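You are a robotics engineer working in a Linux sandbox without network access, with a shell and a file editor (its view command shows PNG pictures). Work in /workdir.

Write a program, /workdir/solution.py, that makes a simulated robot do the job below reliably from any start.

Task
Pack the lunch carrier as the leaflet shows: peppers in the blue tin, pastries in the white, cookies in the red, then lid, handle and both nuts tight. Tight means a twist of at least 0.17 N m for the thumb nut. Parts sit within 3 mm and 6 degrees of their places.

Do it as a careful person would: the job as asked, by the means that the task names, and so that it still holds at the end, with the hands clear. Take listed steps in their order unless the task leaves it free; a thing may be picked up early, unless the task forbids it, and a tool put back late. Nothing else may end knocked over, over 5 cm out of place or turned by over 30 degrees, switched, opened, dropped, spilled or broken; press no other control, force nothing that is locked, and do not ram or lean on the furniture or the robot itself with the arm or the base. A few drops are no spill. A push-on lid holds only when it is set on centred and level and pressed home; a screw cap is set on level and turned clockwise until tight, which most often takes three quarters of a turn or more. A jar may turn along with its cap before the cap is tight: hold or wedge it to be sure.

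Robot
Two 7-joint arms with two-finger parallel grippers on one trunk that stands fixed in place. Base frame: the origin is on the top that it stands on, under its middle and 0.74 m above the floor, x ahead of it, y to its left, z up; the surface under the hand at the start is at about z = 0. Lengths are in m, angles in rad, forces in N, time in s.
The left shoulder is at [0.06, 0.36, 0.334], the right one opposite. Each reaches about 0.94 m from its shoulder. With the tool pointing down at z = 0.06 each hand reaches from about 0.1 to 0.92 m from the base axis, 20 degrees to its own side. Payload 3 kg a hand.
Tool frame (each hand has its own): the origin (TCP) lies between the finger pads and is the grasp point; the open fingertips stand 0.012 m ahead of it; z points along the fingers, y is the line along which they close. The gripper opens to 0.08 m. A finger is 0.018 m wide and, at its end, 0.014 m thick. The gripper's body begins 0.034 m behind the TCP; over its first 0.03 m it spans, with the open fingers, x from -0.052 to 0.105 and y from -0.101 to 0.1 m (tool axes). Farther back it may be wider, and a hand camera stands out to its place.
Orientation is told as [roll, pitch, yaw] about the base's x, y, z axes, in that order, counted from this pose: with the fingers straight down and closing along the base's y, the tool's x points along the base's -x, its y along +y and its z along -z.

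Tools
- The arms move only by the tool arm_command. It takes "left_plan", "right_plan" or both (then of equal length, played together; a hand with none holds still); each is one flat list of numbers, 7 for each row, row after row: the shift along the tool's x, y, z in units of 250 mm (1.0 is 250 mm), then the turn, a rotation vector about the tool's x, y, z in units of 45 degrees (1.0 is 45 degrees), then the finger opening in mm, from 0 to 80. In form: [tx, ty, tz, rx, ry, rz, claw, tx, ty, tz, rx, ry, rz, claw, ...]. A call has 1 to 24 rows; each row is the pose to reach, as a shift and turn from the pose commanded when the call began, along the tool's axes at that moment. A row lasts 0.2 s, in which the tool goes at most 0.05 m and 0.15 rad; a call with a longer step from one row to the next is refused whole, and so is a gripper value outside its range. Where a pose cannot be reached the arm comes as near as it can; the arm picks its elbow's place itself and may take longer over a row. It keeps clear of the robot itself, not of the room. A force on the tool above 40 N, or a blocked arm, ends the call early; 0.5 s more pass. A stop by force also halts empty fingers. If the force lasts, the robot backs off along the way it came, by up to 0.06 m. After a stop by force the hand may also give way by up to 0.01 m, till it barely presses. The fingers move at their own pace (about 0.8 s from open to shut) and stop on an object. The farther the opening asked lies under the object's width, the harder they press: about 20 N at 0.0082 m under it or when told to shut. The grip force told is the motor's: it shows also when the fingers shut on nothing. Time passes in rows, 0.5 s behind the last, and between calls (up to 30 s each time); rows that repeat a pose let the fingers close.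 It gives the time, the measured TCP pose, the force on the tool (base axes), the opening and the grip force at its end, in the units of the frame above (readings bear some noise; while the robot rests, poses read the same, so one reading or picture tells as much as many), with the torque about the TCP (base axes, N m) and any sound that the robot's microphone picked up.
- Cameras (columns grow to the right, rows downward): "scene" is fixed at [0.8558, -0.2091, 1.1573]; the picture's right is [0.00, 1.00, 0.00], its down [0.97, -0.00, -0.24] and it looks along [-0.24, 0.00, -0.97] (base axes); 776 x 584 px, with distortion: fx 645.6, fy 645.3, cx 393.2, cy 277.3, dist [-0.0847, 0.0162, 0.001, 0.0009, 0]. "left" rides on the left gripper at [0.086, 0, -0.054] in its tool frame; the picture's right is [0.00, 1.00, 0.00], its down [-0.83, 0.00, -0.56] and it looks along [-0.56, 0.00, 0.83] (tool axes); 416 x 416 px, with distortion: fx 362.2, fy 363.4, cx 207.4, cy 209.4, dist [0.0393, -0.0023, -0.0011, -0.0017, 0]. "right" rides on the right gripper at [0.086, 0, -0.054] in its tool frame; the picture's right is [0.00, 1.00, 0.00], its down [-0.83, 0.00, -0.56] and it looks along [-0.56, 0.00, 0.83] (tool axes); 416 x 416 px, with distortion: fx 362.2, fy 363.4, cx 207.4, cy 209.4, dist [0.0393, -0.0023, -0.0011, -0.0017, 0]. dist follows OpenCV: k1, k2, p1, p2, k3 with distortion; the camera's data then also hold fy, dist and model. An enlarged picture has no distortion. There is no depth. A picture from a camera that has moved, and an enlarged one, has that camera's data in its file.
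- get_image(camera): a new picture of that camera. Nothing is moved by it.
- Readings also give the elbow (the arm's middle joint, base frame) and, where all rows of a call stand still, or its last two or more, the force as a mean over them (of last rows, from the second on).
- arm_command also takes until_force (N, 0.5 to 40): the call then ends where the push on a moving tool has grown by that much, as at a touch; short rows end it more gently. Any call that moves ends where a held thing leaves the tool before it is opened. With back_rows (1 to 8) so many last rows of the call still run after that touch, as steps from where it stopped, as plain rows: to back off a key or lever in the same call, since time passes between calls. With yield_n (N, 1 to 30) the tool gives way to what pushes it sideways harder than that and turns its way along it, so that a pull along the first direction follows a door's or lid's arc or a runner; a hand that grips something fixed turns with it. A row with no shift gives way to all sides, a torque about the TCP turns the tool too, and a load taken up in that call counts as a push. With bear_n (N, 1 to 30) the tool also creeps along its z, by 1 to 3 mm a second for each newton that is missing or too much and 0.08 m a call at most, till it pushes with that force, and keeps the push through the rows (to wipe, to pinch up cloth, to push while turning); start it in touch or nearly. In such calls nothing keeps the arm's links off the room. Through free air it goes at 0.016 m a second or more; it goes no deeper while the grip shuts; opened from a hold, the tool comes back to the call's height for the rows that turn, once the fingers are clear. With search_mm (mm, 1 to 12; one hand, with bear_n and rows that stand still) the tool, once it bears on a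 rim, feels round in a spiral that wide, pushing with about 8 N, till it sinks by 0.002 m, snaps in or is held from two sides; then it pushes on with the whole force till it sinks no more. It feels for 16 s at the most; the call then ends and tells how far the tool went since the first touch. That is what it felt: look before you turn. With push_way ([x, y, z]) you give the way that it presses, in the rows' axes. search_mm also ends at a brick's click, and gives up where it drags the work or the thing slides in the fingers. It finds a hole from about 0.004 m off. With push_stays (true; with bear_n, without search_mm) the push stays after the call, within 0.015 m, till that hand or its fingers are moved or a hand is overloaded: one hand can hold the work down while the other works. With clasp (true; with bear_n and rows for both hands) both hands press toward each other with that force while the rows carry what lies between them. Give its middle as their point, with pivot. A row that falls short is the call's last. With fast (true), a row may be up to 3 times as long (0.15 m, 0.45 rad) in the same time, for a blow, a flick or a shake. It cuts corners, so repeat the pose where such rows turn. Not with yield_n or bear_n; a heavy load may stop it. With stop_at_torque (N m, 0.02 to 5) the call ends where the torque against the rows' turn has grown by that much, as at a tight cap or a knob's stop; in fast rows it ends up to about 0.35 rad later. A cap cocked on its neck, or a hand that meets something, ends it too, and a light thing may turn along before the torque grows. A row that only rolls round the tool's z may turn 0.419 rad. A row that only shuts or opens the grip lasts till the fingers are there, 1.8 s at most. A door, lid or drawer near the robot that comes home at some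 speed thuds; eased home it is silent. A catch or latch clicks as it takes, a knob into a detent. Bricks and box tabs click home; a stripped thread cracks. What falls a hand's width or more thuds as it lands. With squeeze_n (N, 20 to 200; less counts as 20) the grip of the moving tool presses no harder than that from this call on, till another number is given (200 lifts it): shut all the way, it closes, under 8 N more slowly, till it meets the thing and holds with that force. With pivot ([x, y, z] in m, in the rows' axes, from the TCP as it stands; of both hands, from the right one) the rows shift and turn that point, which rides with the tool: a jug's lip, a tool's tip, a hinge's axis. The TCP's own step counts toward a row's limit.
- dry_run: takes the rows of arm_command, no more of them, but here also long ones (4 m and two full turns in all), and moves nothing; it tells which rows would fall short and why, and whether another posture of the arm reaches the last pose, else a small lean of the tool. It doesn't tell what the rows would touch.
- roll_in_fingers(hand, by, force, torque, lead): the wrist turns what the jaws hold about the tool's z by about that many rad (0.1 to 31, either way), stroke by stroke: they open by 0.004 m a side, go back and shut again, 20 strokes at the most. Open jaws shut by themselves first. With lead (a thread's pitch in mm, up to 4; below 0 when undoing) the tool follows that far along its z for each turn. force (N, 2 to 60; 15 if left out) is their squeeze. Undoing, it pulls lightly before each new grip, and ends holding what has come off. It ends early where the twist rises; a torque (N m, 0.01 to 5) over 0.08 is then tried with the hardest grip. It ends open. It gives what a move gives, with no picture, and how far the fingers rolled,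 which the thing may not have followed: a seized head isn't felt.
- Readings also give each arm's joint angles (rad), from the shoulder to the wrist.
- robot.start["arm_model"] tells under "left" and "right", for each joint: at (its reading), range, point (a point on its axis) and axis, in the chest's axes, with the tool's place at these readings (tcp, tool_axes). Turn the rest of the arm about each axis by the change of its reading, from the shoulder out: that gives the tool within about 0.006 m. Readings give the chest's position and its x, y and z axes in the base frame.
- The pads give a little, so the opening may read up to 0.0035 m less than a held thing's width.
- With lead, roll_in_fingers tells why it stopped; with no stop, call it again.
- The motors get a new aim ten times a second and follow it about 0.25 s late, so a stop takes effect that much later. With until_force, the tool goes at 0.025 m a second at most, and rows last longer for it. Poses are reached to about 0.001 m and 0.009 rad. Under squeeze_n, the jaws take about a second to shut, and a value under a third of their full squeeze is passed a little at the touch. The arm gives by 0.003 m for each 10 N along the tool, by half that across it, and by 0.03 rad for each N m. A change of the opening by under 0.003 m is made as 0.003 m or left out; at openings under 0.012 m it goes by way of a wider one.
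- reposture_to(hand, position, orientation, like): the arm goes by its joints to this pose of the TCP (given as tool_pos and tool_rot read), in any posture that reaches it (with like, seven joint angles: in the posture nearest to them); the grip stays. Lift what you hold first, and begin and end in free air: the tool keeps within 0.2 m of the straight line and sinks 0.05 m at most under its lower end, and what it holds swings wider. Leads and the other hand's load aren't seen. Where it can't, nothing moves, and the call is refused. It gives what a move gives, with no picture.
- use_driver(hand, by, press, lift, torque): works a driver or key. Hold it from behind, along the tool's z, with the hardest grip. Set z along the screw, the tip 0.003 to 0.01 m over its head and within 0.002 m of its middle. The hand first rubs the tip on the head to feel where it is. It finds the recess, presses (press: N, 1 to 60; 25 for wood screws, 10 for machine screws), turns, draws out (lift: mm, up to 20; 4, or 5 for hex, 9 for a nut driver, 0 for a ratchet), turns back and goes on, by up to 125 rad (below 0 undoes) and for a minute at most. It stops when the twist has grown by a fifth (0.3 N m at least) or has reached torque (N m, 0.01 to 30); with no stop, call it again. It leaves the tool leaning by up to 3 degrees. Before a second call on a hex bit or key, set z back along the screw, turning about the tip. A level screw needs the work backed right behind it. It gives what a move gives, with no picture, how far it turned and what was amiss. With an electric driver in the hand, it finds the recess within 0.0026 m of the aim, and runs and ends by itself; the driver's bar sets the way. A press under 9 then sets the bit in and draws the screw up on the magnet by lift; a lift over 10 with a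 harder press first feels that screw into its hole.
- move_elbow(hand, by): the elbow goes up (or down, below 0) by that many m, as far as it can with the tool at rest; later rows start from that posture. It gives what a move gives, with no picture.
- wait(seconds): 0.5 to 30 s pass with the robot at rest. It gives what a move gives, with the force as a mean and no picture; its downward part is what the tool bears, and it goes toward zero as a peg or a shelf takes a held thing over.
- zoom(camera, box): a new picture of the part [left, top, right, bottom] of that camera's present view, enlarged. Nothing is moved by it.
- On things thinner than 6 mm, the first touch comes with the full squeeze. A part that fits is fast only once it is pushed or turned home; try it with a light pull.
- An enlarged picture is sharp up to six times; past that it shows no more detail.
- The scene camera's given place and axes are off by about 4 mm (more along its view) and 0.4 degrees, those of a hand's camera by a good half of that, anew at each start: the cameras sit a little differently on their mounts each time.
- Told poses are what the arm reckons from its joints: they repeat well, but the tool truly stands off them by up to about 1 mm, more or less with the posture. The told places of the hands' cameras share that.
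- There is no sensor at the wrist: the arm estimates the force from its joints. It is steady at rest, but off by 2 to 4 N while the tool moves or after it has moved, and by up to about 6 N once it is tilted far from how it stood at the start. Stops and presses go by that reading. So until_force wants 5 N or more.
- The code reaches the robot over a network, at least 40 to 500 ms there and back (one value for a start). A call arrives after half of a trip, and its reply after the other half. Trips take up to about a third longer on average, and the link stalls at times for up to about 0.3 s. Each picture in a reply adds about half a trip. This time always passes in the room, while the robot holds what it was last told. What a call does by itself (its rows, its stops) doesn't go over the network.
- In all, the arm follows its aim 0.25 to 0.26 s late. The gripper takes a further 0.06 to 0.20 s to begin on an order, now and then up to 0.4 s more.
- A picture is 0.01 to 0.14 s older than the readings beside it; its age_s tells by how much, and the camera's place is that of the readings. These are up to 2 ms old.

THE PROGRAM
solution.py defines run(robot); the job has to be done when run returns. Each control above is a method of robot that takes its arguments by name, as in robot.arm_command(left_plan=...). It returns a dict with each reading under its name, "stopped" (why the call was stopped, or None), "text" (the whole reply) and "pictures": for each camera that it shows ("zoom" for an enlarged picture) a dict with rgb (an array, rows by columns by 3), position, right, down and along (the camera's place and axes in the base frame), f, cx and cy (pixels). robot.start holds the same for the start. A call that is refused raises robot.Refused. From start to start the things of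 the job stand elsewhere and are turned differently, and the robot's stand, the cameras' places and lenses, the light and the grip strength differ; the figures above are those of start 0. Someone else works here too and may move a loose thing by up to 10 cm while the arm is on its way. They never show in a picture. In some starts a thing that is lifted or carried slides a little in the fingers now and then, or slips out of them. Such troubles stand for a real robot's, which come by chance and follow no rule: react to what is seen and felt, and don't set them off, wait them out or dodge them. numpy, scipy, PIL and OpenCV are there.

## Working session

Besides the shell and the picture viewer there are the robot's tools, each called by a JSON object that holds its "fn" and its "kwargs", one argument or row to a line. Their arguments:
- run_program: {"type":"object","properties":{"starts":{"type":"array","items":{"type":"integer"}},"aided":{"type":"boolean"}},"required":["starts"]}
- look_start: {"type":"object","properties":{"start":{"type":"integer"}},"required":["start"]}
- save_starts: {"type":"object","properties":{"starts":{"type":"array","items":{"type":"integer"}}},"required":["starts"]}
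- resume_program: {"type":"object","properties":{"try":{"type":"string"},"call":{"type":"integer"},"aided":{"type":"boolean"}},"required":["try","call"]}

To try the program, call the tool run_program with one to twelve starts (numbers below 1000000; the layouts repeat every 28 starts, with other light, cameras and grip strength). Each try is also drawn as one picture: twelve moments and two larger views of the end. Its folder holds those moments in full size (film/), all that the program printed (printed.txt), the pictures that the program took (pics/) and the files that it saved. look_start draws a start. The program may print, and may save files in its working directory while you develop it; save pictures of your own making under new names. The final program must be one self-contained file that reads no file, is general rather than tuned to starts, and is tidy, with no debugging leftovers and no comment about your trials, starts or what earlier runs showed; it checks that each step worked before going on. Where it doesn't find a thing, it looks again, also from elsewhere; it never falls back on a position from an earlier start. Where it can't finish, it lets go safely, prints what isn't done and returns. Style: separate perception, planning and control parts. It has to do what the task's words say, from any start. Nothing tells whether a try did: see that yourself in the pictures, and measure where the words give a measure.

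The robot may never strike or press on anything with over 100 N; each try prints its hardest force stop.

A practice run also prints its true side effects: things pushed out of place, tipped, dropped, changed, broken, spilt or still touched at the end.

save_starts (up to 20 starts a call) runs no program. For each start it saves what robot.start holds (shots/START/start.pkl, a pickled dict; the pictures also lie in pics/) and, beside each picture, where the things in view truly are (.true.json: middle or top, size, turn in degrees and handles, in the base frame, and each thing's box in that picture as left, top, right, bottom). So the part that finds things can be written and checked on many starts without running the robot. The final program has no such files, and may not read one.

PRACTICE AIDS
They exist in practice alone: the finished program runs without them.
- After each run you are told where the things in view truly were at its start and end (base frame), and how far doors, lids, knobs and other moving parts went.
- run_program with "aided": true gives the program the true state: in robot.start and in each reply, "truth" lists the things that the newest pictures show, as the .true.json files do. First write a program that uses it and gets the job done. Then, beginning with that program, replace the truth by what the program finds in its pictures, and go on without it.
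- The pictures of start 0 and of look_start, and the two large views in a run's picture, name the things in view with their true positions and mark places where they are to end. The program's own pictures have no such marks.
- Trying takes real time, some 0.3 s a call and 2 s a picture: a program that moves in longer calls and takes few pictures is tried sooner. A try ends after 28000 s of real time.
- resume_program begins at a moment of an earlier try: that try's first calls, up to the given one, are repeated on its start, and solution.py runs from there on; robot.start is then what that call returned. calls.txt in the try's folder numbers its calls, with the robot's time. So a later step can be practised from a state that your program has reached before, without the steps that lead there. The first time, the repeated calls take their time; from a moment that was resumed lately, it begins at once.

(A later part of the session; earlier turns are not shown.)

```bash
cd /workdir; cat src/f_job.py
```

```text
# ======================================================================================================
# The job
# ======================================================================================================

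ATTEMPTS = 7
SKEWS = np.array([0, 0, 2.5, -2.5, 0]) * DEG  # a part's yaw in the fingers is what the cameras measure worst
ALLOWED_SHIFT, ALLOWED_TURN = 3 * MM, 6 * DEG
MOST_STROKES = 8
LAST_LEG = 30 * DEG  # of a tightening stroke, so that the nut's width is felt at three different turns of its flats


class Packer(Crew):
    """The steps of the leaflet."""

    def __init__(self, robot):
        super().__init__(robot)
        self.served = None  # the place in which a part was last let go
        self.troubles = (Mishap, robot.Refused, ValueError, IndexError)  # the last two: a plan or fit with no solution

    def fetch(self, place):
        """Take up a part for a place, standing it up first if it has fallen over. Returns the arm that holds it."""
        inspected = set()
        for _ in range(8):
            spare = [body for body in self.table.loose if body.kind == place.kind]
            if not spare:
                raise Mishap(f'no {place.kind} is to be seen')
            lodged = [body for body in spare if self.table.lodges(body)]
            body = min(lodged or spare, key=lambda body: body.pose.tilt + np.linalg.norm(body.centre - self.table.frame.centre))
            if (lodged or body.pose.tilt > 3 * DEG or body.quality < CERTAIN) and body not in inspected:
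                self.inspect(body)
                inspected.add(body)
            grips = righting_grips(body) if body.fallen else usual_grips(body.kind)
            drop = FOOD_DROP if body.kind in FOODS and not body.fallen else 0.0
            way = self.choose(body, grips, place.poses(self.table), drop=drop)
            if not way:
                self.rearrange(body)
            elif self.pick(body, way):
                return way.arm
        raise Mishap(f'no {place.kind} could be taken up')

    def rearrange(self, body):
        """Stand a part upright on a free spot; if the hand can't, at least move it there as it lies."""
        spots = free_poses(self.table, body)
        upright = [Pose((*pose.p[:2], MAT_TOP * MM), turn(Z, pose.yaw)) for pose in spots]
        way = self.choose(body, righting_grips(body) if body.fallen else cramped_grips(body), upright)
        if not way and body.fallen:
            way = self.choose(body, cramped_grips(body), handiest(self.arms, body, spots, self.table.bodies(but=body)))
        if not way:
            raise Mishap(f'there is no room for the hand at the {body.kind}')
        if self.pick(body, way):
            self.set_down(way.arm, way.target)

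    def target(self, arm, place):
        return place.nearest(self.table, arm.transfer.target)

    def over(self, arm, place, height, skew=0.0):
        """The tool pose that holds the load over its place, with its base at a height."""
        target = self.target(arm, place)
        return arm.bringing(target.raised(height - target.p[2]).spun(skew))

    def serve(self, arm, place, opening):
        self.served = place
        arm.let_go(opening)
        arm.clear_off()

    def side_views(self, arm, place):
        """Two pictures of a place from the other hand."""
        return self.watch(arm.other, place.poses(self.table)[0].p + Z * 0.01, 0.11, 2)

    def fill(self, place):
        """Put a piece of food into the topmost tin."""
        arm, tin = self.fetch(place), self.table.top
        self.travel({arm: self.over(arm, place, HOVER), arm.other: self.posts(arm.other)[0]})
        side_view = self.watch(arm.other, (tin.centre + arm.tool.p) / 2, 0.12, 1)
        self.gauge(arm, [arm.look(), *side_view], tin)
        goal = release_pose(arm, self.target(arm, place), self.table.carrier)
        if arm.feel(goal.raised(HOVER - goal.p[2]), goal):
            raise Mishap(f'the {place.kind} met something on its way into the {tin.kind}')
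        self.serve(arm, place, arm.transfer.grip.slack)
        self.confirm(place, self.look_in(arm, place.poses(self.table)[0].p, tin))

    def line_up(self, arm, place):
        """Hold the load over its place, and measure how it stands to the part that it must meet."""
        self.travel({arm: self.over(arm, place, HOVER), arm.other: self.posts(arm.other)[0]})
        if place.kind == 'nut':
            views = [arm.look(), *self.watch(arm.other, arm.carried.pose.p - Z * 20 * MM, 50 * MM, 2)]
        else:
            views = self.watch(arm.other, self.table.frame.pose.p + Z * 0.155, 0.105, 2)
        self.gauge(arm, views, place.base(self.table))

    def lower(self, arm, place, skew):
        """Take the load straight down to its place. Returns whether it went all the way."""
        seat = place.height(self.table)
        inside = max(place.entry(self.table) - 10 * MM, seat + 2 * MM)
        blocked = arm.feel(self.over(arm, place, HOVER - 4 * MM, skew), self.over(arm, place, inside, skew),
                           force=PUSH if place.kind == 'nut' else TOUCH)
        if blocked or self.check_load(arm) > 4 * DEG:
            return False
        arm.feel(arm.aim.raised(seat - 4 * MM - arm.carried.pose.p[2]), force=PUSH)
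        return arm.carried.pose.p[2] < seat + 3.5 * MM

    def stack(self, place):
        """Slip a tin, the handle or a nut over the rods, or set the lid on its tin."""
        arm = self.fetch(place)
        for skew in SKEWS:
            self.line_up(arm, place)
            if self.lower(arm, place, skew):
                self.serve(arm, place, arm.transfer.grip.wide)
                return self.confirm(place, self.side_views(arm, place))
            arm.clear_off()
        raise Mishap(f'the {place.kind} does not go on')

    def reach_nut(self, nut, place):
        """Bring open fingers down round a nut on its rod. Returns the arm, and its pose in the middle of a stroke."""
        seats = place.poses(self.table)
        way = self.choose(nut, usual_grips('nut'), seats, swings=(-STROKE / 2, STROKE / 2))
        if not way:
            raise Mishap('there is no room for the hand at a nut')
        arm = way.arm
        arm.claw = way.grip.wide
        self.travel({arm: way.release.raised(40 * MM), arm.other: self.posts(arm.other)[0]})
        views = [arm.look(), *self.watch(arm.other, nut.centre, 50 * MM, 1)]
        fit_well([nut], views, [belief((2.5, 2.5, 3), 0.01)], 4 * MM, self.table.carrier)
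        if nut.quality < PRESENT:
            raise Mishap('a nut is not where it was seen')
        middle = way.release.shifted((nut.pose.p - views[0].slip - way.target.p) * (1, 1, 0))
        if arm.feel(middle.raised(25 * MM), middle):
            raise Mishap('the fingers met something on their way down to a nut')
        return arm, middle

    def tighten(self, arm, middle):
        """Turn a nut that is near the handle until the fingers slip on it and it bears the twist that is asked for."""
        for _ in range(MOST_STROKES):
            if arm.stroke(middle, (STROKE - LAST_LEG, LAST_LEG)) and arm.twist(middle) > TIGHT:
                return
        raise Mishap('a nut does not get tight')

    def screw(self, side, tight):
        """Run a nut down its thread until it nearly touches the handle, and tighten it if asked to."""
        place = Place('nut', (side * ROD_X, 0, SEATS['nut']), (0, np.pi))
        nut = min((body for body in self.table.carrier if body.kind == 'nut'), key=lambda body: place.error(self.table, body))
        arm, middle = self.reach_nut(nut, place)
        while nut.pose.p[2] > (SEATS['nut'] + 0.8) * MM:
            arm.stroke(middle)
            nut.pose = nut.pose.raised(-STROKE / (2 * np.pi) * PITCH * MM)
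        if tight:
            self.tighten(arm, middle)
        arm.let_go(OFF_NUT)
        arm.clear_off()
        nut.pose = self.check(place, self.side_views(arm, place), known=nut).pose

    def check(self, place, views, known=None):
        """Check in some pictures that a part sits in its place, and return it. It may be known as packed already."""
        base, part = place.base(self.table), Body(place.kind, place.poses(self.table)[0])
        seen = base.at(base.pose) if place.on_tin else self.table.whole(base, but=known)
        scenery = [body for body in self.table.carrier if body is not base and place.on_tin]
        fit_well([part, seen], views, [LOOSE, STANDING], 3.5 * MM, scenery)
        self.track(base, seen, views, [part, *scenery])
        shift, angle = place.error(self.table, part)
        present = shows(part, views, [seen, *scenery]) and turned_right(part, views, [seen, *scenery])
        if not present or shift > ALLOWED_SHIFT or angle > ALLOWED_TURN:
            raise Mishap(f'the {place.kind} does not sit in its place')
        loose_fit = place.kind in FOODS
        return part.at(part.pose.levelled(place.height(self.table)) if loose_fit else place.nearest(self.table, part.pose))

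    def confirm(self, place, views):
        """Note a part as packed, if the pictures show it in its place."""
        self.table.carrier.append(self.check(place, views))

    def take_stock(self):
        """Free the hands after a mishap, and find everything anew."""
        self.free_hands()
        self.survey()

    def sits(self, place, views):
        try:
            self.confirm(place, views)
        except Mishap:
            return False
        return True

    def seek(self, places):
        """Look for a part that is unaccounted for: on the carrier, along the way it was carried, and round the carrier.

        Returns whether it has come to rest in one of the places.
        """
        kind, middle = places[0].kind, places[0].poses(self.table)[0].p + Z * 0.02
        views = self.look_round(middle, 0.3)
        if any(self.sits(place, views) for place in places):
            return True
        for spot in (middle, *self.trail, *self.table.frame.pose(circle(90, 0, count=4))):
            if self.table.lacks(kind):
                found = self.table.locate_part(views if spot is middle else self.look_round(spot, 0.3), kind, spot)
                self.table.loose += filter(None, [found])
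        return False

    def pack(self, places, again):
        """Fill the first free one of some places, unless an earlier attempt turns out to have filled one."""
        places = [place for place in places if not place.taken(self.table)]
        kind = places[0].kind
        if not (again and (self.table.lacks(kind) or self.served in places) and self.seek(places)):
            (self.fill if kind in FOODS else self.stack)(places[0])

    def steps(self):
        """The whole job as named steps. Each is told whether it is being tried again.

        The handle rocks on the lid's knob, so both nuts are run down before either is tightened.
        """
        steps = [(f'packing a {place.kind}', partial(self.pack, places)) for places in leaflet_order() for place in places]
        return steps + [('running the second nut down', lambda again: self.screw(1, tight=False)),
                        ('tightening the first nut', lambda again: self.screw(-1, tight=True)),
                        ('tightening the second nut', lambda again: self.screw(1, tight=True))]

    def persist(self, name, step):
        """Do a step, trying again after mishaps. Returns whether it worked."""
        self.tried = []
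        for attempt in range(ATTEMPTS):
            try:
                if attempt or not self.table.carrier:
                    self.take_stock()
                step(attempt > 0)
                return True
            except self.troubles as trouble:
                print(f'While {name}: {trouble}.')
        return False

    def retire(self):
        """Let go of everything and take both hands away from the table."""
        try:
            self.free_hands()
            self.travel({arm: arm.parking for arm in self.arms})
        except self.troubles as trouble:
            print(f'While taking the hands away: {trouble}.')


def run(robot):
    packer = Packer(robot)
    steps = packer.steps()
    while steps and packer.persist(*steps[0]):
        steps.pop(0)
    packer.retire()
    print('Not done: ' + ', '.join(name for name, _ in steps) + '.' if steps else 'The carrier is packed.')
```

```bash
cd /workdir; cat src/e_control.py
```

```text
# ======================================================================================================
# Control: routes to arm commands
# ======================================================================================================

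ROWS_PER_CALL = 24
TOUCH, PUSH = 6.0, 12.0  # newtons
TIGHT = 0.17  # newton metres
NUT_SQUEEZE = 22  # newtons: the pads then slip on a nut that is tight, before the carrier turns along
TWIST_STEP = 5 * DEG
NUT_FLATS = 22.7 * MM  # the width of a nut across its flats
OFF_NUT = (HOLDS['nut'].width + 6) * MM  # the opening at which the fingers pass round a nut
PARKING = {'left': (0.48, 0.5, 0.36), 'right': (0.43, -0.65, 0.36)}  # beside the work, in free air
HOVER = (ROD_TOP + 14) * MM  # the height of a part's base over the carrier, before it goes down


class Mishap(Exception):
    """A step did not go as planned."""


class Arm:
    """One arm: its latest readings, its camera and what it carries."""

    def __init__(self, robot, side):
        self.robot, self.side = robot, side
        self.sign = 1 if side == 'left' else -1
        self.shoulder = np.array(robot.start['chest position']) + robot.start['arm_model'][side]['point'][0]
        self.lens = robot.start['pictures'][side]
        self.parking = Pose(PARKING[side], DOWN)
        self.mount = None  # the correction of the camera's told place, once it is calibrated
        self.other = None
        self.load = None  # the carried body, with its pose in the tool frame
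        self.transfer = None  # how it was taken
        self.read(robot.start)
        self.aim, self.claw = self.tool, self.opening  # what the arm and the fingers were last told

    def read(self, reply):
        angles = Rotation.from_euler('xyz', reply[f'{self.side}_tool_rot'])
        self.tool = Pose(reply[f'{self.side}_tool_pos'], angles.as_matrix() @ DOWN)
        self.opening = reply[f'{self.side}_gripper_width']
        self.squeeze = reply[f'{self.side}_gripper_force']
        self.torque = np.array(reply[f'{self.side}_ft_torque'])
        self.joints = np.array(reply[f'{self.side}_joint angles'])

    @property
    def carried(self):
        return self.load and self.load.at(self.tool @ self.load.pose)

    @property
    def pinching(self):
        """Whether the fingers have stopped on something."""
        return self.squeeze > 1.5 and self.opening > self.claw + 0.5 * MM

    @property
    def firmness(self):
        """How firmly the load's pose in the fingers is known."""
        return belief((2.5, 0.6, 2.5), (1.5, 2 if self.load.kind in FOODS else 4, 2), self.tool.R)

    def pause(self, seconds):
        self.read(self.robot.wait(seconds=seconds))

    def hold(self, body):
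        self.load = body.at(self.tool.inverse() @ body.pose)

    def bringing(self, target):
        """The tool pose that brings the load to a pose. A round load keeps the spin at which it was taken."""
        return target @ self.load.pose.inverse()

    def posture(self, tool):
        return Posture(self.shoulder, self.sign, tool)

    def hull(self, tool):
        """Points all over the hand and its load, and under the arm's links."""
        points = [tool(hand_skin(max(self.opening, self.claw))), self.posture(tool).skin]
        return np.vstack(points + ([tool(self.load.skin)] if self.load else []))

    def swing(self, goal):
        """By how much the heading must change on the way to the goal, keeping within the wrist's range."""
        sideways = wrap(bearing(goal.p - self.shoulder) - bearing(self.aim.p - self.shoulder))
        rough = self.sign * (self.posture(goal).joints[6] - self.joints[6]) + sideways
        return rough + wrap(heading_of(goal) - heading_of(self.aim) - rough)

    def is_at(self, goal, distance=6 * MM, angle=2 * DEG):
        return all(np.less(self.tool.gap(goal), (distance, angle)))

    def plan(self, route):
        """A route's poses as rows, counted from the last aim. A number in a route sets the fingers."""
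        rows, back, pose, claw, spin = [], self.aim.inverse(), self.aim, self.claw, np.zeros(3)
        for item in route:
            pose, claw = (item, claw) if isinstance(item, Pose) else (pose, item)
            step = back @ pose
            short = turn_vector(step.R)
            spin = min(short, short - 2 * np.pi * unit(short), key=lambda option: np.linalg.norm(option - spin))
            rows.append([*step.p / 0.25, *spin / (45 * DEG), float(np.clip(claw / MM, 0, 80))])
        return rows

    def reaches(self, goal):
        """Whether the arm can get over a pose and then down to it."""
        lead = Pose((*goal.p[:2], max(goal.p[2] + 0.05, 0.21)), goal.R)
        route = [self.posture(pose).eased for pose in sweep(self.tool, lead, self.swing(lead), 10)[1:-1]] + [lead, goal]
        reply = self.robot.dry_run(**{f'{self.side}_plan': np.ravel(self.plan(route)).tolist()})
        return 'fall short' not in reply['text']

    @property
    def wound(self):
        """Whether the upper arm has turned half round, as it may when it passes the vertical."""
        return abs(self.joints[2]) > np.pi / 2

    def raise_elbow(self):
        """The elbow drifts to the side as the hand moves. Bring it back up, where the plans expect it.

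        An upper arm that leans back has to be held closer to that, or it winds round on its way forward.
        """
        for _ in range(3):
            aside = abs(np.sin(self.joints[1]) * np.sin(self.joints[2]))
            if aside > (0.28 if self.joints[1] > 0 else 0.18) and not self.wound:
                self.read(self.robot.move_elbow(hand=self.side, by=0.3))

    def run(self, route, **options):
        """Play a route. Returns why it was stopped, if it was."""
        return play({self: route}, **options)

    def go(self, *goals, pace=1.0, **options):
        """Go straight through some poses. Returns why the move was stopped, if it was."""
        for _ in range(3):
            stopped = self.run(straight(self.aim, *goals, pace=pace), **options)
            if not slipped(stopped):
                return stopped
            goals = goals[-1:]
        raise Mishap('the grip does not hold')

    def rise(self, height, pace=1.0):
        if self.go(self.aim.raised(height), pace=pace):
            raise Mishap('the hand is held down')

    def clear_off(self):
        """Go straight up until the load is higher than the rods, or the empty hand higher than the whole carrier."""
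        missing = (HOVER if self.load else HOVER + 25 * MM) - self.hull(self.tool)[:, 2].min()
        if missing > 2 * MM:
            self.rise(missing)

    def feel(self, *goals, force=TOUCH):
        """Go straight through some poses, slowly. Returns whether a touch of that force ended the move."""
        return bool(self.go(*goals, pace=0.5, until_force=force))

    def grip(self, kind):
        """Close on a part. Food is held by the opening alone, which is asked for again where the fingers overshoot."""
        claw = HOLDS[kind].claw * MM
        for _ in range(3):
            self.run([claw], squeeze_n=20 if kind in FOODS else 200)
            if self.opening > claw - 1.5 * MM:
                break

    def let_go(self, opening):
        self.run([opening])
        self.load = self.transfer = None

    def roll(self, start, angle):
        """Rows that only turn the tool about its own axis; clockwise, seen from above, for a positive angle."""
        count = int(abs(angle) / ROW_ROLL) + 1
        return [start.spun(angle * (k + 1) / count) for k in range(count)]

    def work_nut(self, route, **options):
        """Play a route that must leave a nut between the fingers."""
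        if self.run(route, **options) or not self.pinching or self.opening < NUT_FLATS - MM:
            raise Mishap('the nut is not between the fingers')

    def regrip(self, middle):
        """Let go of a nut, turn back to where a stroke begins, and take hold of it again."""
        rows = self.roll(self.aim, turn_vector(self.aim.R.T @ middle.spun(-STROKE / 2).R)[2])
        self.work_nut([OFF_NUT, *rows, rows[-1], 0.0], squeeze_n=NUT_SQUEEZE)

    def stroke(self, middle, legs=(STROKE,)):
        """Take a new hold of a nut and turn it clockwise.

        Returns whether it was felt to slip: its flats and corners then change the opening from one leg to the next.
        """
        self.regrip(middle)
        openings = [self.opening]
        for leg in legs:
            self.work_nut(self.roll(self.aim, leg))
            openings.append(self.opening)
        return np.ptp(openings) > 0.2 * MM

    def twist(self, middle):
        """Turn a nut in small steps until it begins to force the fingers off its flats.

        Returns the torque that it bears then, read against open fingers.
        """
        self.regrip(middle)
        narrowest = self.opening
        for _ in range(int(STROKE / TWIST_STEP)):
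            self.work_nut([self.aim.spun(TWIST_STEP)])
            narrowest = min(narrowest, self.opening)
            if narrowest + 0.2 * MM < self.opening and narrowest < NUT_FLATS + 0.5 * MM:
                break
        held = self.torque[2]
        self.let_go(OFF_NUT)
        return held - self.torque[2]

    def blinds(self):
        return [(solid, pose, 2 * MM) for solid, pose in hand_pieces(self.tool, self.opening)]

    def look(self, centre=None, radius=None):
        """A picture from the hand's camera; enlarged round a ball, if one is given."""
        if centre is None:
            picture = self.robot.get_image(camera=self.side)['pictures'][self.side]
        else:
            seen = (self.tool @ CAMERA @ (self.mount or Pose())).inverse()(centre)
            depth, edge = max(seen[2], 0.03), min(self.lens['rgb'].shape[:2])
            half = np.clip(self.lens['f'] * radius / depth * np.linalg.norm(seen) / depth, edge / 12, edge / 2)
            middle = np.clip(seen[:2] / depth * self.lens['f'] + (self.lens['cx'], self.lens['cy']), half, edge - half)
            box = np.r_[middle - half, middle + half].round().astype(int).tolist()
            picture = self.robot.zoom(camera=self.side, box=box)['pictures']['zoom']
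        return View(picture, self.mount, self.blinds()[:2 * len(FINGER)] + self.other.blinds())


def slipped(stopped):
    """Whether a call ended because the grip went slack. A light grip does that without losing its load, too."""
    return 'left the tool' in (stopped or '')


def play(routes, **options):
    """Play one call's worth of the routes of one or both arms together. Returns why it was stopped, if it was."""
    plans = {arm: arm.plan(route[:ROWS_PER_CALL]) for arm, route in routes.items()}
    count = max(map(len, plans.values()))
    flat = {f'{arm.side}_plan': np.ravel(rows + rows[-1:] * (count - len(rows))).tolist() for arm, rows in plans.items()}
    reply = next(iter(plans)).robot.arm_command(**flat, **options)
    for arm, rows in plans.items():
        arm.read(reply)
        arm.other.read(reply)
        last = np.array(rows[-1])
        arm.aim, arm.claw = arm.aim @ Pose(last[:3] * 0.25, turn(last[3:6], 45 * DEG)), last[6] * MM
        on_course = not reply['stopped'] and arm.is_at(arm.aim, 2 * MM, DEG)
        arm.aim = arm.aim.toward(arm.tool, 0.35 if on_course else 1)  # the joints move in steps, so readings scatter
    return reply['stopped']


# ======================================================================================================
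# Control: what the two arms do together, guided by their cameras
# ======================================================================================================

TOURS = (  # what the left and the right camera look at: x, y, the distance, and the slant in degrees
    [((0.48, 0.15, 0.56, 15), (0.46, -0.42, 0.60, 22)), ((0.52, 0.25, 0.45, 0), (0.48, -0.28, 0.52, 0)),
     ((0.52, 0.03, 0.45, 0), (0.50, -0.52, 0.52, 0))],
    [((0.62, 0.00, 0.45, 15), (0.58, -0.60, 0.50, 15)), ((0.60, 0.40, 0.45, 15), (0.55, -0.20, 0.45, 15)),
     ((0.42, 0.35, 0.50, 0), (0.34, -0.30, 0.50, 0))],
)


class Crew:
    """Both arms, and what they know of the table."""

    def __init__(self, robot):
        self.robot = robot
        self.left, self.right = self.arms = Arm(robot, 'left'), Arm(robot, 'right')
        self.left.other, self.right.other = self.right, self.left
        self.table = Table()
        self.tried = []  # the ways in which the present step has been set about
        self.trail = []  # points along the way of the part that was last lost from the fingers

    def advance(self, goals):
        """Take one or both hands through free air toward their goals, as far as one call goes."""
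        terrain = Terrain(self.table.bodies(), 15 * MM)
        stopped = play({arm: transit(arm, goal, terrain) for arm, goal in goals.items()})
        if stopped and not slipped(stopped):
            raise Mishap(f'a move was stopped: {stopped}')
        for arm in goals:
            if stopped and arm.load:
                self.check_load(arm)
            arm.raise_elbow()

    def unwind(self, arm):
        """Turn an upper arm back, in the free air of its parking place."""
        for _ in range(3):
            if not arm.is_at(arm.parking, 50 * MM, 20 * DEG):
                self.advance({arm: arm.parking})
        arm.read(self.robot.reposture_to(hand=arm.side, position=arm.parking.p.tolist(), orientation=[0, 0, 0],
                                         like=arm.posture(arm.parking).joints.tolist()))
        arm.aim = arm.tool

    def travel(self, goals):
        """Take one or both hands to their goals."""
        for _ in range(6):
            for arm in goals:
                if arm.wound:
                    self.unwind(arm)
            remaining = {arm: goal for arm, goal in goals.items() if not arm.is_at(goal, 3 * MM, DEG)}
            if not remaining:
                return
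            self.advance(remaining)
        if not all(arm.is_at(goal, 15 * MM, 4 * DEG) for arm, goal in goals.items()):
            raise Mishap('a hand did not get to its goal')

    def posts(self, arm):
        """Two poses from which a hand can watch the other one work on the carrier, the nearer one first."""
        return viewpoints([arm], self.table.bodies(), self.table.frame.pose.p + Z * ROD_TOP * MM, 0.42, 60,
                          -arm.sign * np.array([90, 100, 110]), (-30, 30))[1]

    def make_way(self, arm, points):
        """Take the other hand out of the way of this one, which is going to work at some points."""
        def clear(pose):
            return all(arm.sign * (point - pose.p)[1] > 0.08 and np.linalg.norm((point - pose.p)[:2]) > 0.24 for point in points)

        if not clear(arm.other.tool):
            self.travel({arm.other: next(filter(clear, self.posts(arm.other)), arm.other.parking)})

    def watch(self, arm, centre, radius, count):
        """Pictures from one or both of an arm's watch posts."""
        views = []
        for post in self.posts(arm)[:count]:
            if not arm.is_at(post, 20 * MM, 4 * DEG):
                self.travel({arm: post})
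            views.append(arm.look(centre, radius))
        return views

    def survey(self):
        """Look the table over, from a second set of places too if need be, and find everything anew."""
        shots = []
        for tour in TOURS:
            for stop in tour:
                self.travel({arm: eye_pose(np.array([x, y, 0]), distance, 0, slant * DEG)
                             for arm, (x, y, distance, slant) in zip(self.arms, stop)})
                shots += [(arm, arm.look()) for arm in self.arms]
            views = [view for _, view in shots]
            furnished = self.table.locate_fixtures(views)
            if self.table.locate_carrier(views):
                for arm, view in shots:
                    view.mount = arm.mount or self.calibrate(arm)
                if self.table.locate_parts(views) and furnished:
                    return
        if not self.table.carrier:
            raise Mishap('the frame is not to be seen')

    def calibrate(self, arm):
        """Find how a camera sits on its mount, by looking at the frame from three sides."""
        frame, views = self.table.frame, []
        self.make_way(arm, [frame.centre + 0.2 * side * Y for side in SIDES])
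        ahead = bearing(frame.centre - arm.shoulder) / DEG
        for pose in viewpoints([arm], self.table.bodies(), frame.centre, 0.27, 34, ahead + np.arange(-40, 41, 20), (80, 0, -80))[1]:
            self.travel({arm: pose})
            views.append(arm.look(frame.centre, 0.115))
        fit_well([frame], views, [RESTING], 6 * MM, calibrate=True)
        if frame.quality < PRESENT:
            raise Mishap('the frame is not where it was seen')
        arm.mount = views[0].mount
        return arm.mount

    def look_round(self, centre, distance):
        """Two pictures of a spot from above, taken from two sides."""
        arms = sorted(self.arms, key=lambda arm: np.linalg.norm(centre - arm.shoulder))
        arm, poses = viewpoints(arms, self.table.bodies(), centre, distance, 35, range(0, 360, 10), (-40, 40))
        self.make_way(arm, [pose.p for pose in poses])
        views = []
        for pose in poses:
            self.travel({arm: pose})
            views.append(arm.look())
        return views

    def look_in(self, arm, place, tin):
        """Two pictures of a place in a tin: from where the hand is, and from about a quarter turn further round."""
        views = [arm.look(tin.centre, 0.085)]
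        distance, headings = (HOVER + 0.1 - place[2]) / np.cos(22 * DEG), heading_of(arm.tool) / DEG + np.array([-75, 75])
        self.travel({arm: viewpoints([arm], self.table.bodies(), place, distance, 22, headings)[1][0]})
        return views + [arm.look(tin.centre, 0.085)]

    def inspect(self, body):
        """Look at a loose part, or round where it lay, and note how it lies now."""
        found = self.table.locate_part(self.look_round(body.centre, 0.24 + body.shape.radius), body.kind, body.centre, but=body)
        if not found:
            self.table.loose.remove(body)
            self.table.phantoms.append(body)
            raise Mishap(f'the {body.kind} is not where it was seen')
        body.pose, body.quality = found.pose, found.quality

    def choose(self, body, grips, targets, **options):
        """The best way to bring a body to one of the targets that an arm can really go, if there is any."""
        favourite = self.right if body.kind in (*TIN_HEIGHT, 'lid') else self.left
        verdicts = {}

        def within_reach(way, pose):
            key = (way.arm, *pose.p.round(4), *pose.R.round(3).ravel())
            if key not in verdicts and len(verdicts) < 40:
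                self.make_way(way.arm, [way.pick.p, way.target.p])
                verdicts[key] = way.arm.reaches(pose)
            return verdicts.get(key)

        ways = transfers((favourite, favourite.other), body, grips, targets, self.table.bodies(but=body), self.tried, **options)
        return next((way for way in ways if within_reach(way, way.release) and within_reach(way, way.pick)), None)

    def pick(self, body, way):
        """Take a part up. Returns False, with its pose corrected, if it doesn't lie as was thought."""
        arm, grip = way.arm, way.grip
        lead = (70 if body.kind in TIN_HEIGHT else 45) * MM
        self.make_way(arm, [way.pick.p])
        arm.claw = grip.wide
        self.travel({arm: way.pick.raised(lead)})
        others = [other for other in self.table.bodies(but=body) if other not in self.table.fixtures]
        mats = None if self.table.lodges(body) else self.table.mats
        seen = refit(body.at(way.origin), [arm.look()], mats, others, least_paint=SHADED)
        if seen.quality < PRESENT:
            self.tried.append(way)
            self.inspect(body)
            return False
        body.pose, pick = seen.pose, seen.pose @ grip.pose
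        if any(np.greater(pick.gap(way.pick), (7 * MM, 10 * DEG))):
            return False
        self.tried.append(way)
        if Terrain(self.table.bodies(but=body), MM).gap(pick(hand_skin(grip.wide))) < 0:
            return False
        if arm.feel(pick.raised(lead - 15 * MM), pick):
            raise Mishap(f'the fingers met something on their way down to the {body.kind}')
        arm.grip(body.kind)
        self.table.loose.remove(body)
        arm.hold(seen.at(seen.pose.shifted(arm.tool.R[:, 1] * ((arm.tool.p - pick.p) @ arm.tool.R[:, 1]))))
        arm.transfer = Transfer(arm, grip, seen.pose, way.target)
        arm.rise(25 * MM, pace=0.4)
        self.check_load(arm)
        return True

    def holds(self, arm):
        """Whether the load is still in the fingers; how it sits there is noted. Food is held too lightly to be felt."""
        held, view = arm.carried, arm.look()
        fit_well([held], [view], [arm.firmness], 4 * MM)
        seen = shows(held, [view], least_paint=SHADED)
        if seen:
            arm.hold(held)
        if held.kind in FOODS:
            return seen
        if not arm.pinching:
            arm.pause(1.0)
        return arm.pinching

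    def check_load(self, arm):
        """See that the load is still in the fingers. Returns by what angle it has turned in them."""
        before = arm.load
        if not self.holds(arm):
            raise Mishap(f'the {before.kind} is not in the fingers')
        return before.pose.gap(arm.load.pose)[1]

    def set_down(self, arm, target):
        """Stand the load on the table."""
        self.make_way(arm, [target.p])
        self.travel({arm: arm.bringing(target).raised(25 * MM)})
        arm.feel(arm.bringing(target).raised(MM))
        self.table.loose.append(arm.load.at(target))
        arm.let_go(arm.transfer.grip.wide)
        arm.rise(40 * MM)

    def free_hands(self):
        """Put back what a hand holds, and take both hands up and away from what they were at."""
        for arm in self.arms:
            if arm.load and self.holds(arm):
                arm.clear_off()
                self.set_down(arm, return_pose(arm, self.table))
            elif arm.load or arm.pinching:
                if arm.load:
                    self.trail = np.linspace(arm.carried.centre, arm.transfer.origin.p, 3) * (1, 1, 0)
                arm.let_go(arm.opening + 4 * MM)
            arm.clear_off()

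    def track(self, base, seen, views, scenery):
        """Take note of where a part of the carrier has been seen."""
        if seen.quality < PRESENT or not turned_right(seen, views, scenery):
            raise Mishap('the carrier is not where it was seen')
        self.table.follow(base, seen.pose)

    def gauge(self, arm, views, base):
        """Measure the load and a part of the carrier in the same pictures, so that the cameras' errors cancel."""
        held, seen = arm.carried, base.at(base.pose)
        scenery = [body for body in self.table.carrier if body is not base]
        fit_well([held, seen], views, [arm.firmness, STANDING], 3.5 * MM, scenery)
        self.track(base, seen, views, [held, *scenery])
        if not shows(held, views, [seen, *scenery], SHADED) or not turned_right(held, views, [seen, *scenery]):
            raise Mishap(f'the {held.kind} is not held as was thought')
        arm.hold(held)
```

```bash
cd /workdir; cat src/c_find.py
```

```text
# ======================================================================================================
# Perception: finding the parts on the table
# ======================================================================================================

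PAINTS = {  # ranges of hue, in degrees, and of saturation
    'blue': (195, 265, 0.2, 1), 'red': (-20, 17, 0.4, 1), 'green': (50, 110, 0.35, 1), 'baked': (17, 52, 0.48, 1),
    'brass': (26, 65, 0.33, 1), 'wood': (5, 40, 0.3, 1), 'paper': (-30, 70, 0, 0.33),
    'teal': (55, 225, 0, 0.36), 'pale': (-90, 270, 0, 0.33), 'steel': (-90, 270, 0, 0.38),
}
PAINT_SHARE = {'green': 0.45, 'brass': 0.4, 'teal': 0.45}  # a filling, glare or things on top hide much of these
SHADED = 0.7  # the least that a colour match counts for close under the hand, whose shadow changes the colours
CELL = 2 * MM
STRAY = 0.13  # how far round a spot a fallen part is looked for
CLEAR = 0.68  # the quality of a fit that leaves no doubt
OVERHEAD = View({'rgb': np.zeros((700, 700, 3), np.uint8), 'position': 5 * Z, 'right': Y, 'down': X, 'along': -Z,
                 'f': 5000, 'cx': 350, 'cy': 350})


def has_paint(colours, paint):
    low, high, dull, vivid = PAINTS[paint]
    hue, saturation, _ = cv2.split(cv2.cvtColor(colours.astype(np.float32) / 255, cv2.COLOR_RGB2HSV))
    return ((hue - low) % 360 <= high - low) & (dull <= saturation) & (saturation <= vivid)


def paint_match(body, views, scenery=()):
    """From 0 to 1, whether the body's main piece shows in its colour, and some of each smaller one does too."""
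    blinds = blinds_of([body], -0.35 * MM) + blinds_of([other for other in scenery if other is not body])
    match = 1.0
    for number, solid in enumerate(body.shape.solids):
        if not solid.paint:
            continue
        points, hits = body.pose(solid.skin[::len(solid.skin) // 90 + 1]), []
        for view in views:
            if number:
                seen = points[view.sees(points)]
            else:
                inset = points + 0.07 * (body.pose(solid.middle) - points)
                seen = inset[view.sees(inset + unit(view.camera.p - inset) * (0.1 * solid.radius + MM), blinds)]
            if len(seen):
                hits += list(has_paint(sample(view.rgb, view.project(seen)[None]), solid.paint)[0])
        share = np.mean(hits) if hits else 0.5
        match *= 0.65 + 0.35 * min(1, share / 0.08) if number else min(1, share / PAINT_SHARE.get(solid.paint, 0.7))
    return match


def edge_support(body, views, reach=3 * MM):
    """The share of the body's contour that has an edge near it."""
    strengths = [np.zeros(1)]
    for view in views:
        points, normals = contours(view, body)
        if len(points):
            span = max(2.0, reach * view.scale(body.centre))
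            offsets, peaks = edge_peaks(view, view.project(points), normals, span)
            strengths.append((peaks * np.exp(-0.5 * (offsets / span) ** 2)).max(1))
    return np.concatenate(strengths).mean()


def lug_support(tin, views, scenery=()):
    """The share of the contour of a tin's lugs that lies on an edge. Only they tell how the tin is turned."""
    strengths = [np.zeros(10)]
    for view in views:
        points, normals = contours(view, tin, blinds_of(scenery))
        on_lug = tin.shape.solids[0].distance(tin.pose.inverse()(points)) > 2 * MM
        if on_lug.any():
            span = max(1.2, 0.6 * MM * view.scale(tin.centre))
            offsets, peaks = edge_peaks(view, view.project(points[on_lug]), normals[on_lug], 2.5 * span)
            strengths.append((peaks * np.exp(-0.5 * (offsets / span) ** 2)).max(1))
    return np.concatenate(strengths).mean()


def turned_right(body, views, scenery=()):
    return body.kind not in TIN_HEIGHT or lug_support(body, views, scenery) > 0.25


def shows(body, views, scenery=(), least_paint=0.0):
    """Whether a fitted body is really there, by its edges and its colours."""
    return body.quality * max(least_paint, paint_match(body, views, scenery)) > PRESENT


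def edge_field(tones):
    """Each pixel's edge, as its strength and twice the angle of its normal."""
    slope = (cv2.Sobel(tones, -1, 0, 1) + 1j * cv2.Sobel(tones, -1, 1, 0)) / 4 / (tones[..., :1] + 50)
    square = (slope ** 2).sum(2)
    return square / (np.abs(square) + 0.11 ** 2)


def edge_phases(normals):
    return (normals[:, 1] + 1j * normals[:, 0]) ** 2


class Chart:
    """What some views show in level planes, on one grid."""

    def __init__(self, views):
        self.views = views
        seen = np.vstack([view.on_plane(view.size * [(0, 0), (0, 1), (1, 0), (1, 1)], 0)[:, :2] for view in views])
        low, high = np.maximum(seen.min(0), REACH_LOW), np.minimum(seen.max(0), REACH_HIGH)
        self.grid = np.stack(np.mgrid[low[0]:high[0]:CELL, low[1]:high[1]:CELL], -1)
        self.layers = {}

    def layer(self, z):
        """Each cell's edge, and its colour in each view."""
        z = round(z / (4 * MM)) * 4 * MM
        if z not in self.layers:
            points = np.c_[self.grid.reshape(-1, 2), np.full(self.grid[..., 0].size, z)]
            edges, count, colours = 0j, 0.0, []
            for view in self.views:
                pixels = view.project(points).reshape(self.grid.shape)
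                free = sample(view.free_area, pixels) > 0
                edges, count = edges + free * edge_field(sample(view.tones, pixels)), count + free
                colours.append((sample(view.rgb, pixels), free))
            self.layers[z] = (edges / np.maximum(count, 1.3)).astype(np.complex64), colours
        return self.layers[z]

    def response(self, body):
        """How well the outline of a body that stands at the origin matches, for each shift of it."""
        points, normals = contours(OVERHEAD, body)
        height = np.median(points[:, 2])
        level = np.abs(points[:, 2] - height) < 18 * MM
        phases = edge_phases(normals[level])
        weights = 1 / np.maximum((np.abs(phases[:, None] - phases) < 0.8).mean(1), 0.15)  # rare directions tell most
        cells = np.round(points[level, :2] / CELL).astype(int)
        half = np.abs(cells).max()
        kernel = np.zeros((2 * half + 1,) * 2, np.complex64)
        np.add.at(kernel, tuple((cells + half).T), phases * weights / weights.sum())
        edges = self.layer(height)[0]
        return sum(cv2.filter2D(part(edges), -1, part(kernel), borderType=cv2.BORDER_CONSTANT) for part in (np.real, np.imag))

    def painted(self, body):
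        """The cells round which the body's main colour shows."""
        solid = body.shape.solids[0]
        colours = self.layer(np.median(contours(OVERHEAD, body)[0][:, 2]))[1]
        shown = np.any([has_paint(colour, solid.paint) & free for colour, free in colours], axis=0)
        return cv2.blur(shown.astype(np.float32), (int(1.5 * min(solid.radius, 0.06) / CELL),) * 2) > 0.12

    def spots(self, sketches, count, known=()):
        """The best places at which one of the sketches matches, each with the sketches' order of merit there."""
        responses = np.array([self.response(sketch) for sketch in sketches])
        best = responses.max(0)
        peaks = np.argwhere((best == cv2.dilate(best, np.ones((15, 15)))) & (best > 0.1) & self.painted(sketches[0]))
        spots = [(np.r_[self.grid[peak], 0], np.argsort(-responses[(slice(None), *peak)]))
                 for peak in sorted(map(tuple, peaks), key=lambda peak: -best[peak])]
        middle = sketches[0].centre
        free = (spot for spot in spots if all(body.distance(middle + spot[0])[0] > 0 for body in known))
        return list(itertools.islice(free, count))


def rest_height(body, mats):
    """How far the body must rise to rest on the table and the mats."""
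    points = np.vstack([body.skin, body.pose(circle(body.shape.foot, 0))])
    ground = np.zeros(len(points))
    for mat in mats:
        ground[mat.distance(np.c_[points[:, :2], np.full(len(points), MAT_TOP / 2 * MM)]) < 0] = MAT_TOP * MM
    return (ground - points[:, 2]).max()


def mat_edge(body, mats):
    """The direction of a mat's edge that the body may have tipped over; None if there is no such edge."""
    for mat in mats:
        local = mat.pose.inverse()(body.centre)
        beyond = np.abs(local[:2]) - mat.shape.solids[0].points.max(0)[:2]
        if 0 < beyond.max() < body.shape.radius:
            return np.cross(Z, mat.pose.R[:, beyond.argmax()] * np.sign(local[beyond.argmax()]))
    return None


def at_rest(body, mats):
    """The body as it would lie at its place: upright things stand flat, or tip over a mat's edge."""
    def dropped(rotation):
        trial = body.at(Pose(body.centre - rotation @ body.shape.centre, rotation))
        return trial.at(trial.pose.raised(rest_height(trial, mats)))

    if body.fallen:
        level = unit(np.cross(Z, body.pose.R[:, 2]))
        return dropped(turn(level, FALLEN_TILT.get(body.kind, np.pi / 2) - body.pose.tilt) @ body.pose.R)
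    upright, edge = shortest_turn(body.pose.R[:, 2], Z) @ body.pose.R, mat_edge(body, mats)
    leans = [np.eye(3)] if edge is None else [turn(edge, angle) for angle in np.arange(0, 40, 1.5) * DEG]
    return min((dropped(lean @ upright) for lean in leans), key=lambda trial: trial.centre[2])


def refit(body, views, mats, scenery=(), reach=6 * MM, least_paint=0.0):
    """The body, fitted to the views as a thing that lies on the table or, with `mats` None, as high and as tilted
    as it is. Its quality covers edges and colours."""
    for span in (reach, 2.5 * MM):
        body = body.at(body.pose) if mats is None else at_rest(body, mats)
        flat = body.pose.tilt < 0.5 * DEG and mat_edge(body, mats or ()) is None
        sway = 0.02 if flat else min(8, 3 * MM / body.shape.radius / DEG)
        fit([body], views, [belief((20, 20, 0.05 + sway / 6), (sway, sway, 20))], span, scenery)
    body.quality *= max(least_paint, paint_match(body, views, scenery))
    return body


def attitudes(kind):
    """The ways in which a part may lie on the table."""
    def spun(first, last, step, tipped=np.eye(3)):
        return [turn(Z, yaw * DEG) @ tipped for yaw in np.arange(first, last, step)]

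    if kind in FIXTURES:
        return spun(-14, 15, 2)
    if kind == 'pepper':
        return spun(0, 1, 1) + spun(0, 360, 30, turn(Y, FALLEN_TILT[kind]))
    if kind == 'nut':
        return spun(0, 1, 1) + spun(0, 180, 20, turn(Y, FALLEN_TILT[kind]))
    if kind == 'handle':
        return spun(0, 180, 5) + spun(0, 360, 5, turn(X, FALLEN_TILT[kind]))
    return spun(0, 180, 7.5) if kind == 'frame' else spun(0, 1, 1)


def seeing(views, body):
    return [view for view in views if view.sees(body.skin[::25]).mean() > (0.1 if body.kind in FIXTURES else 0.5)]


def likeness(body, views):
    return edge_support(body, views) * paint_match(body, views)


def doubted(body, views):
    """A nut seldom lies on its side, and all its rings then match any one straight edge. Its outline has to bear it out."""
    if body.kind == 'nut' and body.fallen:
        bare = Body(body.kind, body.pose, shape=replace(body.shape, edges=[]))
        body.quality *= 0.75 * min(1, edge_support(bare, views, MM) / 0.7) ** 2
    return body


def settle(guess, views, mats):
    """Fit a guess; then, with its middle known, try the other ways in which it may lie there."""
    body = refit(guess, views, mats)
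    if body.kind in TIN_HEIGHT:
        rivals = [body.at(body.pose.spun(angle)) for angle in np.arange(0, 180, 2) * DEG]
        return refit(max(rivals, key=lambda rival: lug_support(rival, views)), views, mats, reach=2.5 * MM)
    rivals = [body.at(Pose(body.centre - rotation @ body.shape.centre, rotation)) for rotation in attitudes(body.kind)]
    rivals = sorted(rivals, key=lambda rival: -likeness(rival, views))[:3] if len(rivals) > 1 else []
    fitted = [body] + [refit(rival, views, mats) for rival in rivals]
    return max((doubted(body, views) for body in fitted), key=lambda body: body.quality)


def candidates(chart, kind, count, mats, known):
    """Fitted guesses of where things of a kind lie."""
    sketches = [Body(kind, Pose(-rotation @ SHAPES[kind].centre, rotation)) for rotation in attitudes(kind)]
    raised = MAT_TOP / 2 * MM if mats else 0
    sketches = [sketch.at(sketch.pose.raised(rest_height(sketch, []) + raised)) for sketch in sketches]
    oblong = kind in (*FIXTURES, 'handle')  # these match at many places along any straight edge
    shortlist = []
    for shift, order in chart.spots(sketches, 40 if oblong else 3 * count + 3, known):
        guesses = [sketches[k].at(sketches[k].pose.shifted(shift)) for k in order[:2 if oblong else None]]
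        views = seeing(chart.views, guesses[0])
        if views and paint_match(guesses[0], views) > 0.25:
            for guess in guesses:
                guess.quality = likeness(guess, views)
            shortlist.append((sorted(guesses, key=lambda guess: -guess.quality), views))
    shortlist.sort(key=lambda entry: -entry[0][0].quality)
    return [max((refit(guess, views, mats) for guess in guesses), key=lambda body: body.quality) if oblong
            else settle(guesses[0], views, mats) for guesses, views in shortlist[:count + 3]]


def overlap(a, b):
    return min(a.distance(b.centre)[0], b.distance(a.centre)[0]) < 0 or np.linalg.norm(a.centre - b.centre) < 20 * MM


def find(views, wanted, mats=(), known=(), phantoms=()):
    """Bodies for the wanted kinds, each given with its count. Where guesses compete, the better one wins."""
    chart, found = Chart(views), []
    guesses = [(body, count) for kind, count in wanted.items() if count
               for body in candidates(chart, kind, count, mats, known)]
    for body, count in sorted(guesses, key=lambda guess: -guess[0].quality):
        rivals = (*known, *found, *(other for other in phantoms if other.kind == body.kind))
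        free = not any(overlap(body, other) for other in rivals)
        if free and body.quality > PRESENT and sum(other.kind == body.kind for other in found) < count:
            found.append(body)
    return found


def find_leaflet(views, mats):
    """The leaflet, or None. Its foot is a straight edge that no mat accounts for; slid along that, its ends are found."""
    def merit(guess):
        clear = all(mat.distance(guess.skin).min() > 8 * MM for mat in mats)
        return clear and likeness(guess, views)

    sketches = [Body('leaflet', Pose(R=rotation)) for rotation in attitudes('leaflet')]
    guesses = [Body('leaflet', sketches[order[0]].pose.shifted(shift)) for shift, order in Chart(views).spots(sketches, 80)]
    if not any(map(merit, guesses)):
        return None
    foot = refit(max(guesses, key=merit), views, ())
    slid = [foot.at(foot.pose @ Pose(Y * shift)) for shift in np.arange(-0.3, 0.3, 4 * MM)]
    found = refit(max(slid, key=merit), views, ())
    return found if found.quality > PRESENT else None


def find_again(views, part, whole):
    """The pose of a part of the carrier, wherever the whole of it has been moved to; None if it is not seen."""
    sketches = [Pose(Z * part.pose.p[2], rotation) for rotation in attitudes('frame')]
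    guesses = []
    for shift, _ in Chart(views).spots([part.at(sketches[0])], 5):
        placed = [whole.at(sketch.shifted(shift)) for sketch in sketches]
        showing = seeing(views, part.at(placed[0].pose))
        if showing and paint_match(part.at(placed[0].pose), showing) > 0.25:
            guess = max(placed, key=lambda body: edge_support(body, showing))
            for reach in (6 * MM, 2.5 * MM):
                fit([guess], showing, [RESTING], reach)
            guesses.append((guess.quality * paint_match(part.at(guess.pose), showing), guess.pose))
    quality, pose = max(guesses, key=lambda entry: entry[0], default=(0, None))
    return pose if quality > PRESENT else None


def slants(kind):
    """Rotations that come near to any way in which a part may come to rest after a fall, but for a round part's spin."""
    if kind == 'handle':
        angles = itertools.product(np.arange(0, 180, 7.5), (0, -12, 12), (0, -30, 30, -62, 62, -94, 94))
        return Rotation.from_euler('ZYX', list(angles), degrees=True).as_matrix()
    step = 9 * MM / min(SHAPES[kind].radius, TIN_OUTSIDE * MM)
    tilts = np.arange(0, (40 if kind == 'lid' else 95) * DEG + step / 2, step)
    return [turn(Z, yaw) @ turn(Y, tilt) for tilt in tilts
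            for yaw in np.linspace(0, 2 * np.pi, int(2 * np.pi * abs(np.sin(tilt)) / step) + 1, endpoint=False)]


def lodgings(views, kind, spot, others):
    """The points near a spot at which a part may rest on the table or on other things, and where its colour shows."""
    shape, step = SHAPES[kind], np.clip(SHAPES[kind].radius / 4, 4 * MM, 8 * MM)
    span = np.arange(-STRAY, STRAY, step)
    points = corners((spot[0] + span) / MM, (spot[1] + span) / MM, np.arange(6, 200, step / MM))
    size = min(shape.radius, 40 * MM)
    low, high = (Terrain(others, margin).under(points) for margin in (2 * MM, size))
    points = points[(low + 4 * MM < points[:, 2]) & (points[:, 2] < high + 1.5 * size)]
    for other in others:
        points = points[np.linalg.norm(points - other.centre, axis=1) > 20 * MM * (other.kind == kind)]
    colours, sights = np.zeros((2, len(points)))
    for view in views:
        painted = has_paint(view.rgb, shape.solids[0].paint).astype(np.float32)
        painted = cv2.blur(painted, (int(size * view.scale(spot)),) * 2)
        seen = view.sees(points, blinds_of(others, -3 * MM))
        colours += seen * np.concatenate([sample(painted, part[None])[0] for part in
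                                          np.array_split(view.project(points), len(points) // 30000 + 1)])
        sights += seen
    return points[colours > (0.2 if kind == 'handle' else 0.45) * np.maximum(sights, 1)]


def rough_matches(views, kind, centres):
    """Guesses of a part with its middle at one of some points, at the slants where its outline matches best."""
    shape, middle, guesses = SHAPES[kind], np.median(centres, axis=0), []
    if kind in TIN_HEIGHT:
        shape = replace(shape, solids=shape.solids[:1], edges=shape.edges[:1], round=True)
    fields = [edge_field(view.tones) * view.free_area for view in views]
    fields = [cv2.GaussianBlur(np.dstack([field.real, field.imag]), (0, 0), min(shape.radius / 8, 3 * MM) * view.scale(middle))
              for field, view in zip(fields, views)]
    for rotation in slants(kind):
        sketch, scores = Body(kind, Pose(middle - rotation @ shape.centre, rotation), shape=shape), 0.0
        for view, field in zip(views, fields):
            points, normals = (part[::len(part) // 50 + 1] for part in contours(view, sketch, whole=True))
            pixels = view.project((points + (centres - middle)[:, None]).reshape(-1, 3)).reshape(len(centres), -1, 2)
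            scores += (sample(field, pixels) @ (1, 1j) / edge_phases(normals)).real.mean(1)
        guesses += [(scores[k], sketch.at(sketch.pose.shifted(centres[k] - middle))) for k in np.argsort(-scores)[:3]]
    kept = []
    for _, guess in sorted(guesses, key=lambda entry: -entry[0]):
        if len(kept) < 24 and sum(np.linalg.norm(guess.centre - body.centre) < shape.radius for body in kept) < 12:
            kept.append(guess)
    return kept


def find_astray(views, kind, spot, others):
    """A part that has come to rest near a spot, at any slant and on anything; None if there is none."""
    centres, found = lodgings(views, kind, spot, others), []
    for body in rough_matches(views, kind, centres[::len(centres) // 6000 + 1]) if len(centres) else ():
        for reach in (7 * MM, 2.5 * MM):
            fit([body], views, [LOOSE], reach, others)
        shown, whole = (sum(len(contours(view, body, blinds_of(others), whole)[0]) for view in views) for whole in (False, True))
        body.quality *= paint_match(body, views, others) * min(1, shown / whole / 0.6)
        if body.pose.tilt < 105 * DEG and not any(overlap(body, other) for other in others if other.kind == kind):
            found.append(body)
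    best = max(found, key=lambda body: body.quality * (1 - 0.1 * body.pose.tilt), default=None)
    if best and kind in TIN_HEIGHT:
        spins = [Body(kind, best.pose.spun(angle)) for angle in np.arange(0, 180, 2) * DEG]
        best = refit(max(spins, key=lambda tin: lug_support(tin, views, others)), views, None, others, 2.5 * MM)
    return best if best and best.quality > CERTAIN else None


class Table:
    """What is known of the things on the table. The carrier is its frame, followed by what has been packed."""

    def __init__(self):
        self.fixtures, self.loose, self.carrier = [], [], []
        self.phantoms = []  # parts that were thought to be seen, but weren't there at a closer look

    @property
    def mats(self):
        return [body for body in self.fixtures if body.kind in MATS]

    @property
    def frame(self):
        return self.carrier[0]

    @property
    def top(self):
        """The topmost tin of the carrier, or its bare frame."""
        return [body for body in self.carrier if body is self.frame or body.kind in TIN_HEIGHT][-1]

    def bodies(self, but=None):
        return [body for body in self.fixtures + self.loose + self.carrier if body is not but]

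    def whole(self, part, but=None):
        """The carrier without its food, as one body with the pose of one of its parts."""
        return united(part, *(body for body in self.carrier if body.kind not in FOODS and body not in (part, but)))

    def lodges(self, body):
        """Whether a loose part rests on other things, and not just on the table."""
        resting = at_rest(body, self.mats)
        propped = body.centre[2] > resting.centre[2] + 8 * MM or body.pose.gap(resting.pose)[1] > 14 * DEG
        return propped or np.linalg.norm((body.centre - self.frame.centre)[:2]) < TIN_OUTSIDE * MM

    def lacks(self, kind):
        return sum(body.kind == kind for body in self.loose + self.carrier) < PARTS[kind]

    def follow(self, part, pose):
        """Slide and turn the carrier on the table, so that one of its parts comes to the pose."""
        rotation = turn(Z, wrap(pose.yaw - part.pose.yaw, np.pi))
        change = Pose((pose.p - rotation @ part.pose.p) * (1, 1, 0), rotation)
        for body in self.carrier:
            body.pose = change @ body.pose

    def locate_fixtures(self, views):
        """Find the mats and the leaflet, unless they are known. Returns whether all of them are."""
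        if len(self.fixtures) < len(FIXTURES):
            self.fixtures = find(views, dict.fromkeys(MATS, 1))
            self.fixtures += filter(None, [find_leaflet(views, self.mats)])
        return len(self.fixtures) == len(FIXTURES)

    def locate_carrier(self, views):
        """Find the carrier. Returns whether it was found."""
        top = self.top if self.carrier else Body('frame', Pose())
        pose = find_again(views, top, self.whole(top))
        if pose and self.carrier:
            self.follow(top, pose)
        elif pose:
            self.carrier = [top.at(pose.levelled(0))]
        return bool(pose)

    def locate_part(self, views, kind, spot, but=None):
        """A part near a spot, other than the known ones: flat on the table, unless it clearly matches better at a slant."""
        others = self.bodies(but)
        lying = next(iter(find(views, {kind: 1}, self.mats, [body for body in others if body not in self.mats])), None)
        if lying and lying.quality > CLEAR:
            return lying
        astray = find_astray(views, kind, spot, others)
        return astray if astray and (not lying or astray.quality > 1.2 * lying.quality and self.lodges(astray)) else lying

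    def locate_parts(self, views):
        """Find the parts that lie on the table. Returns whether all parts are accounted for."""
        lodged = [body for body in self.loose if self.lodges(body)]
        wanted = {kind: count - sum(body.kind == kind for body in self.carrier + lodged) for kind, count in PARTS.items()}
        known = self.carrier + lodged + [body for body in self.fixtures if body.kind == 'leaflet']
        self.loose = lodged + find(views, wanted, self.mats, known, self.phantoms)
        return len(self.loose) - len(lodged) == sum(wanted.values())
```

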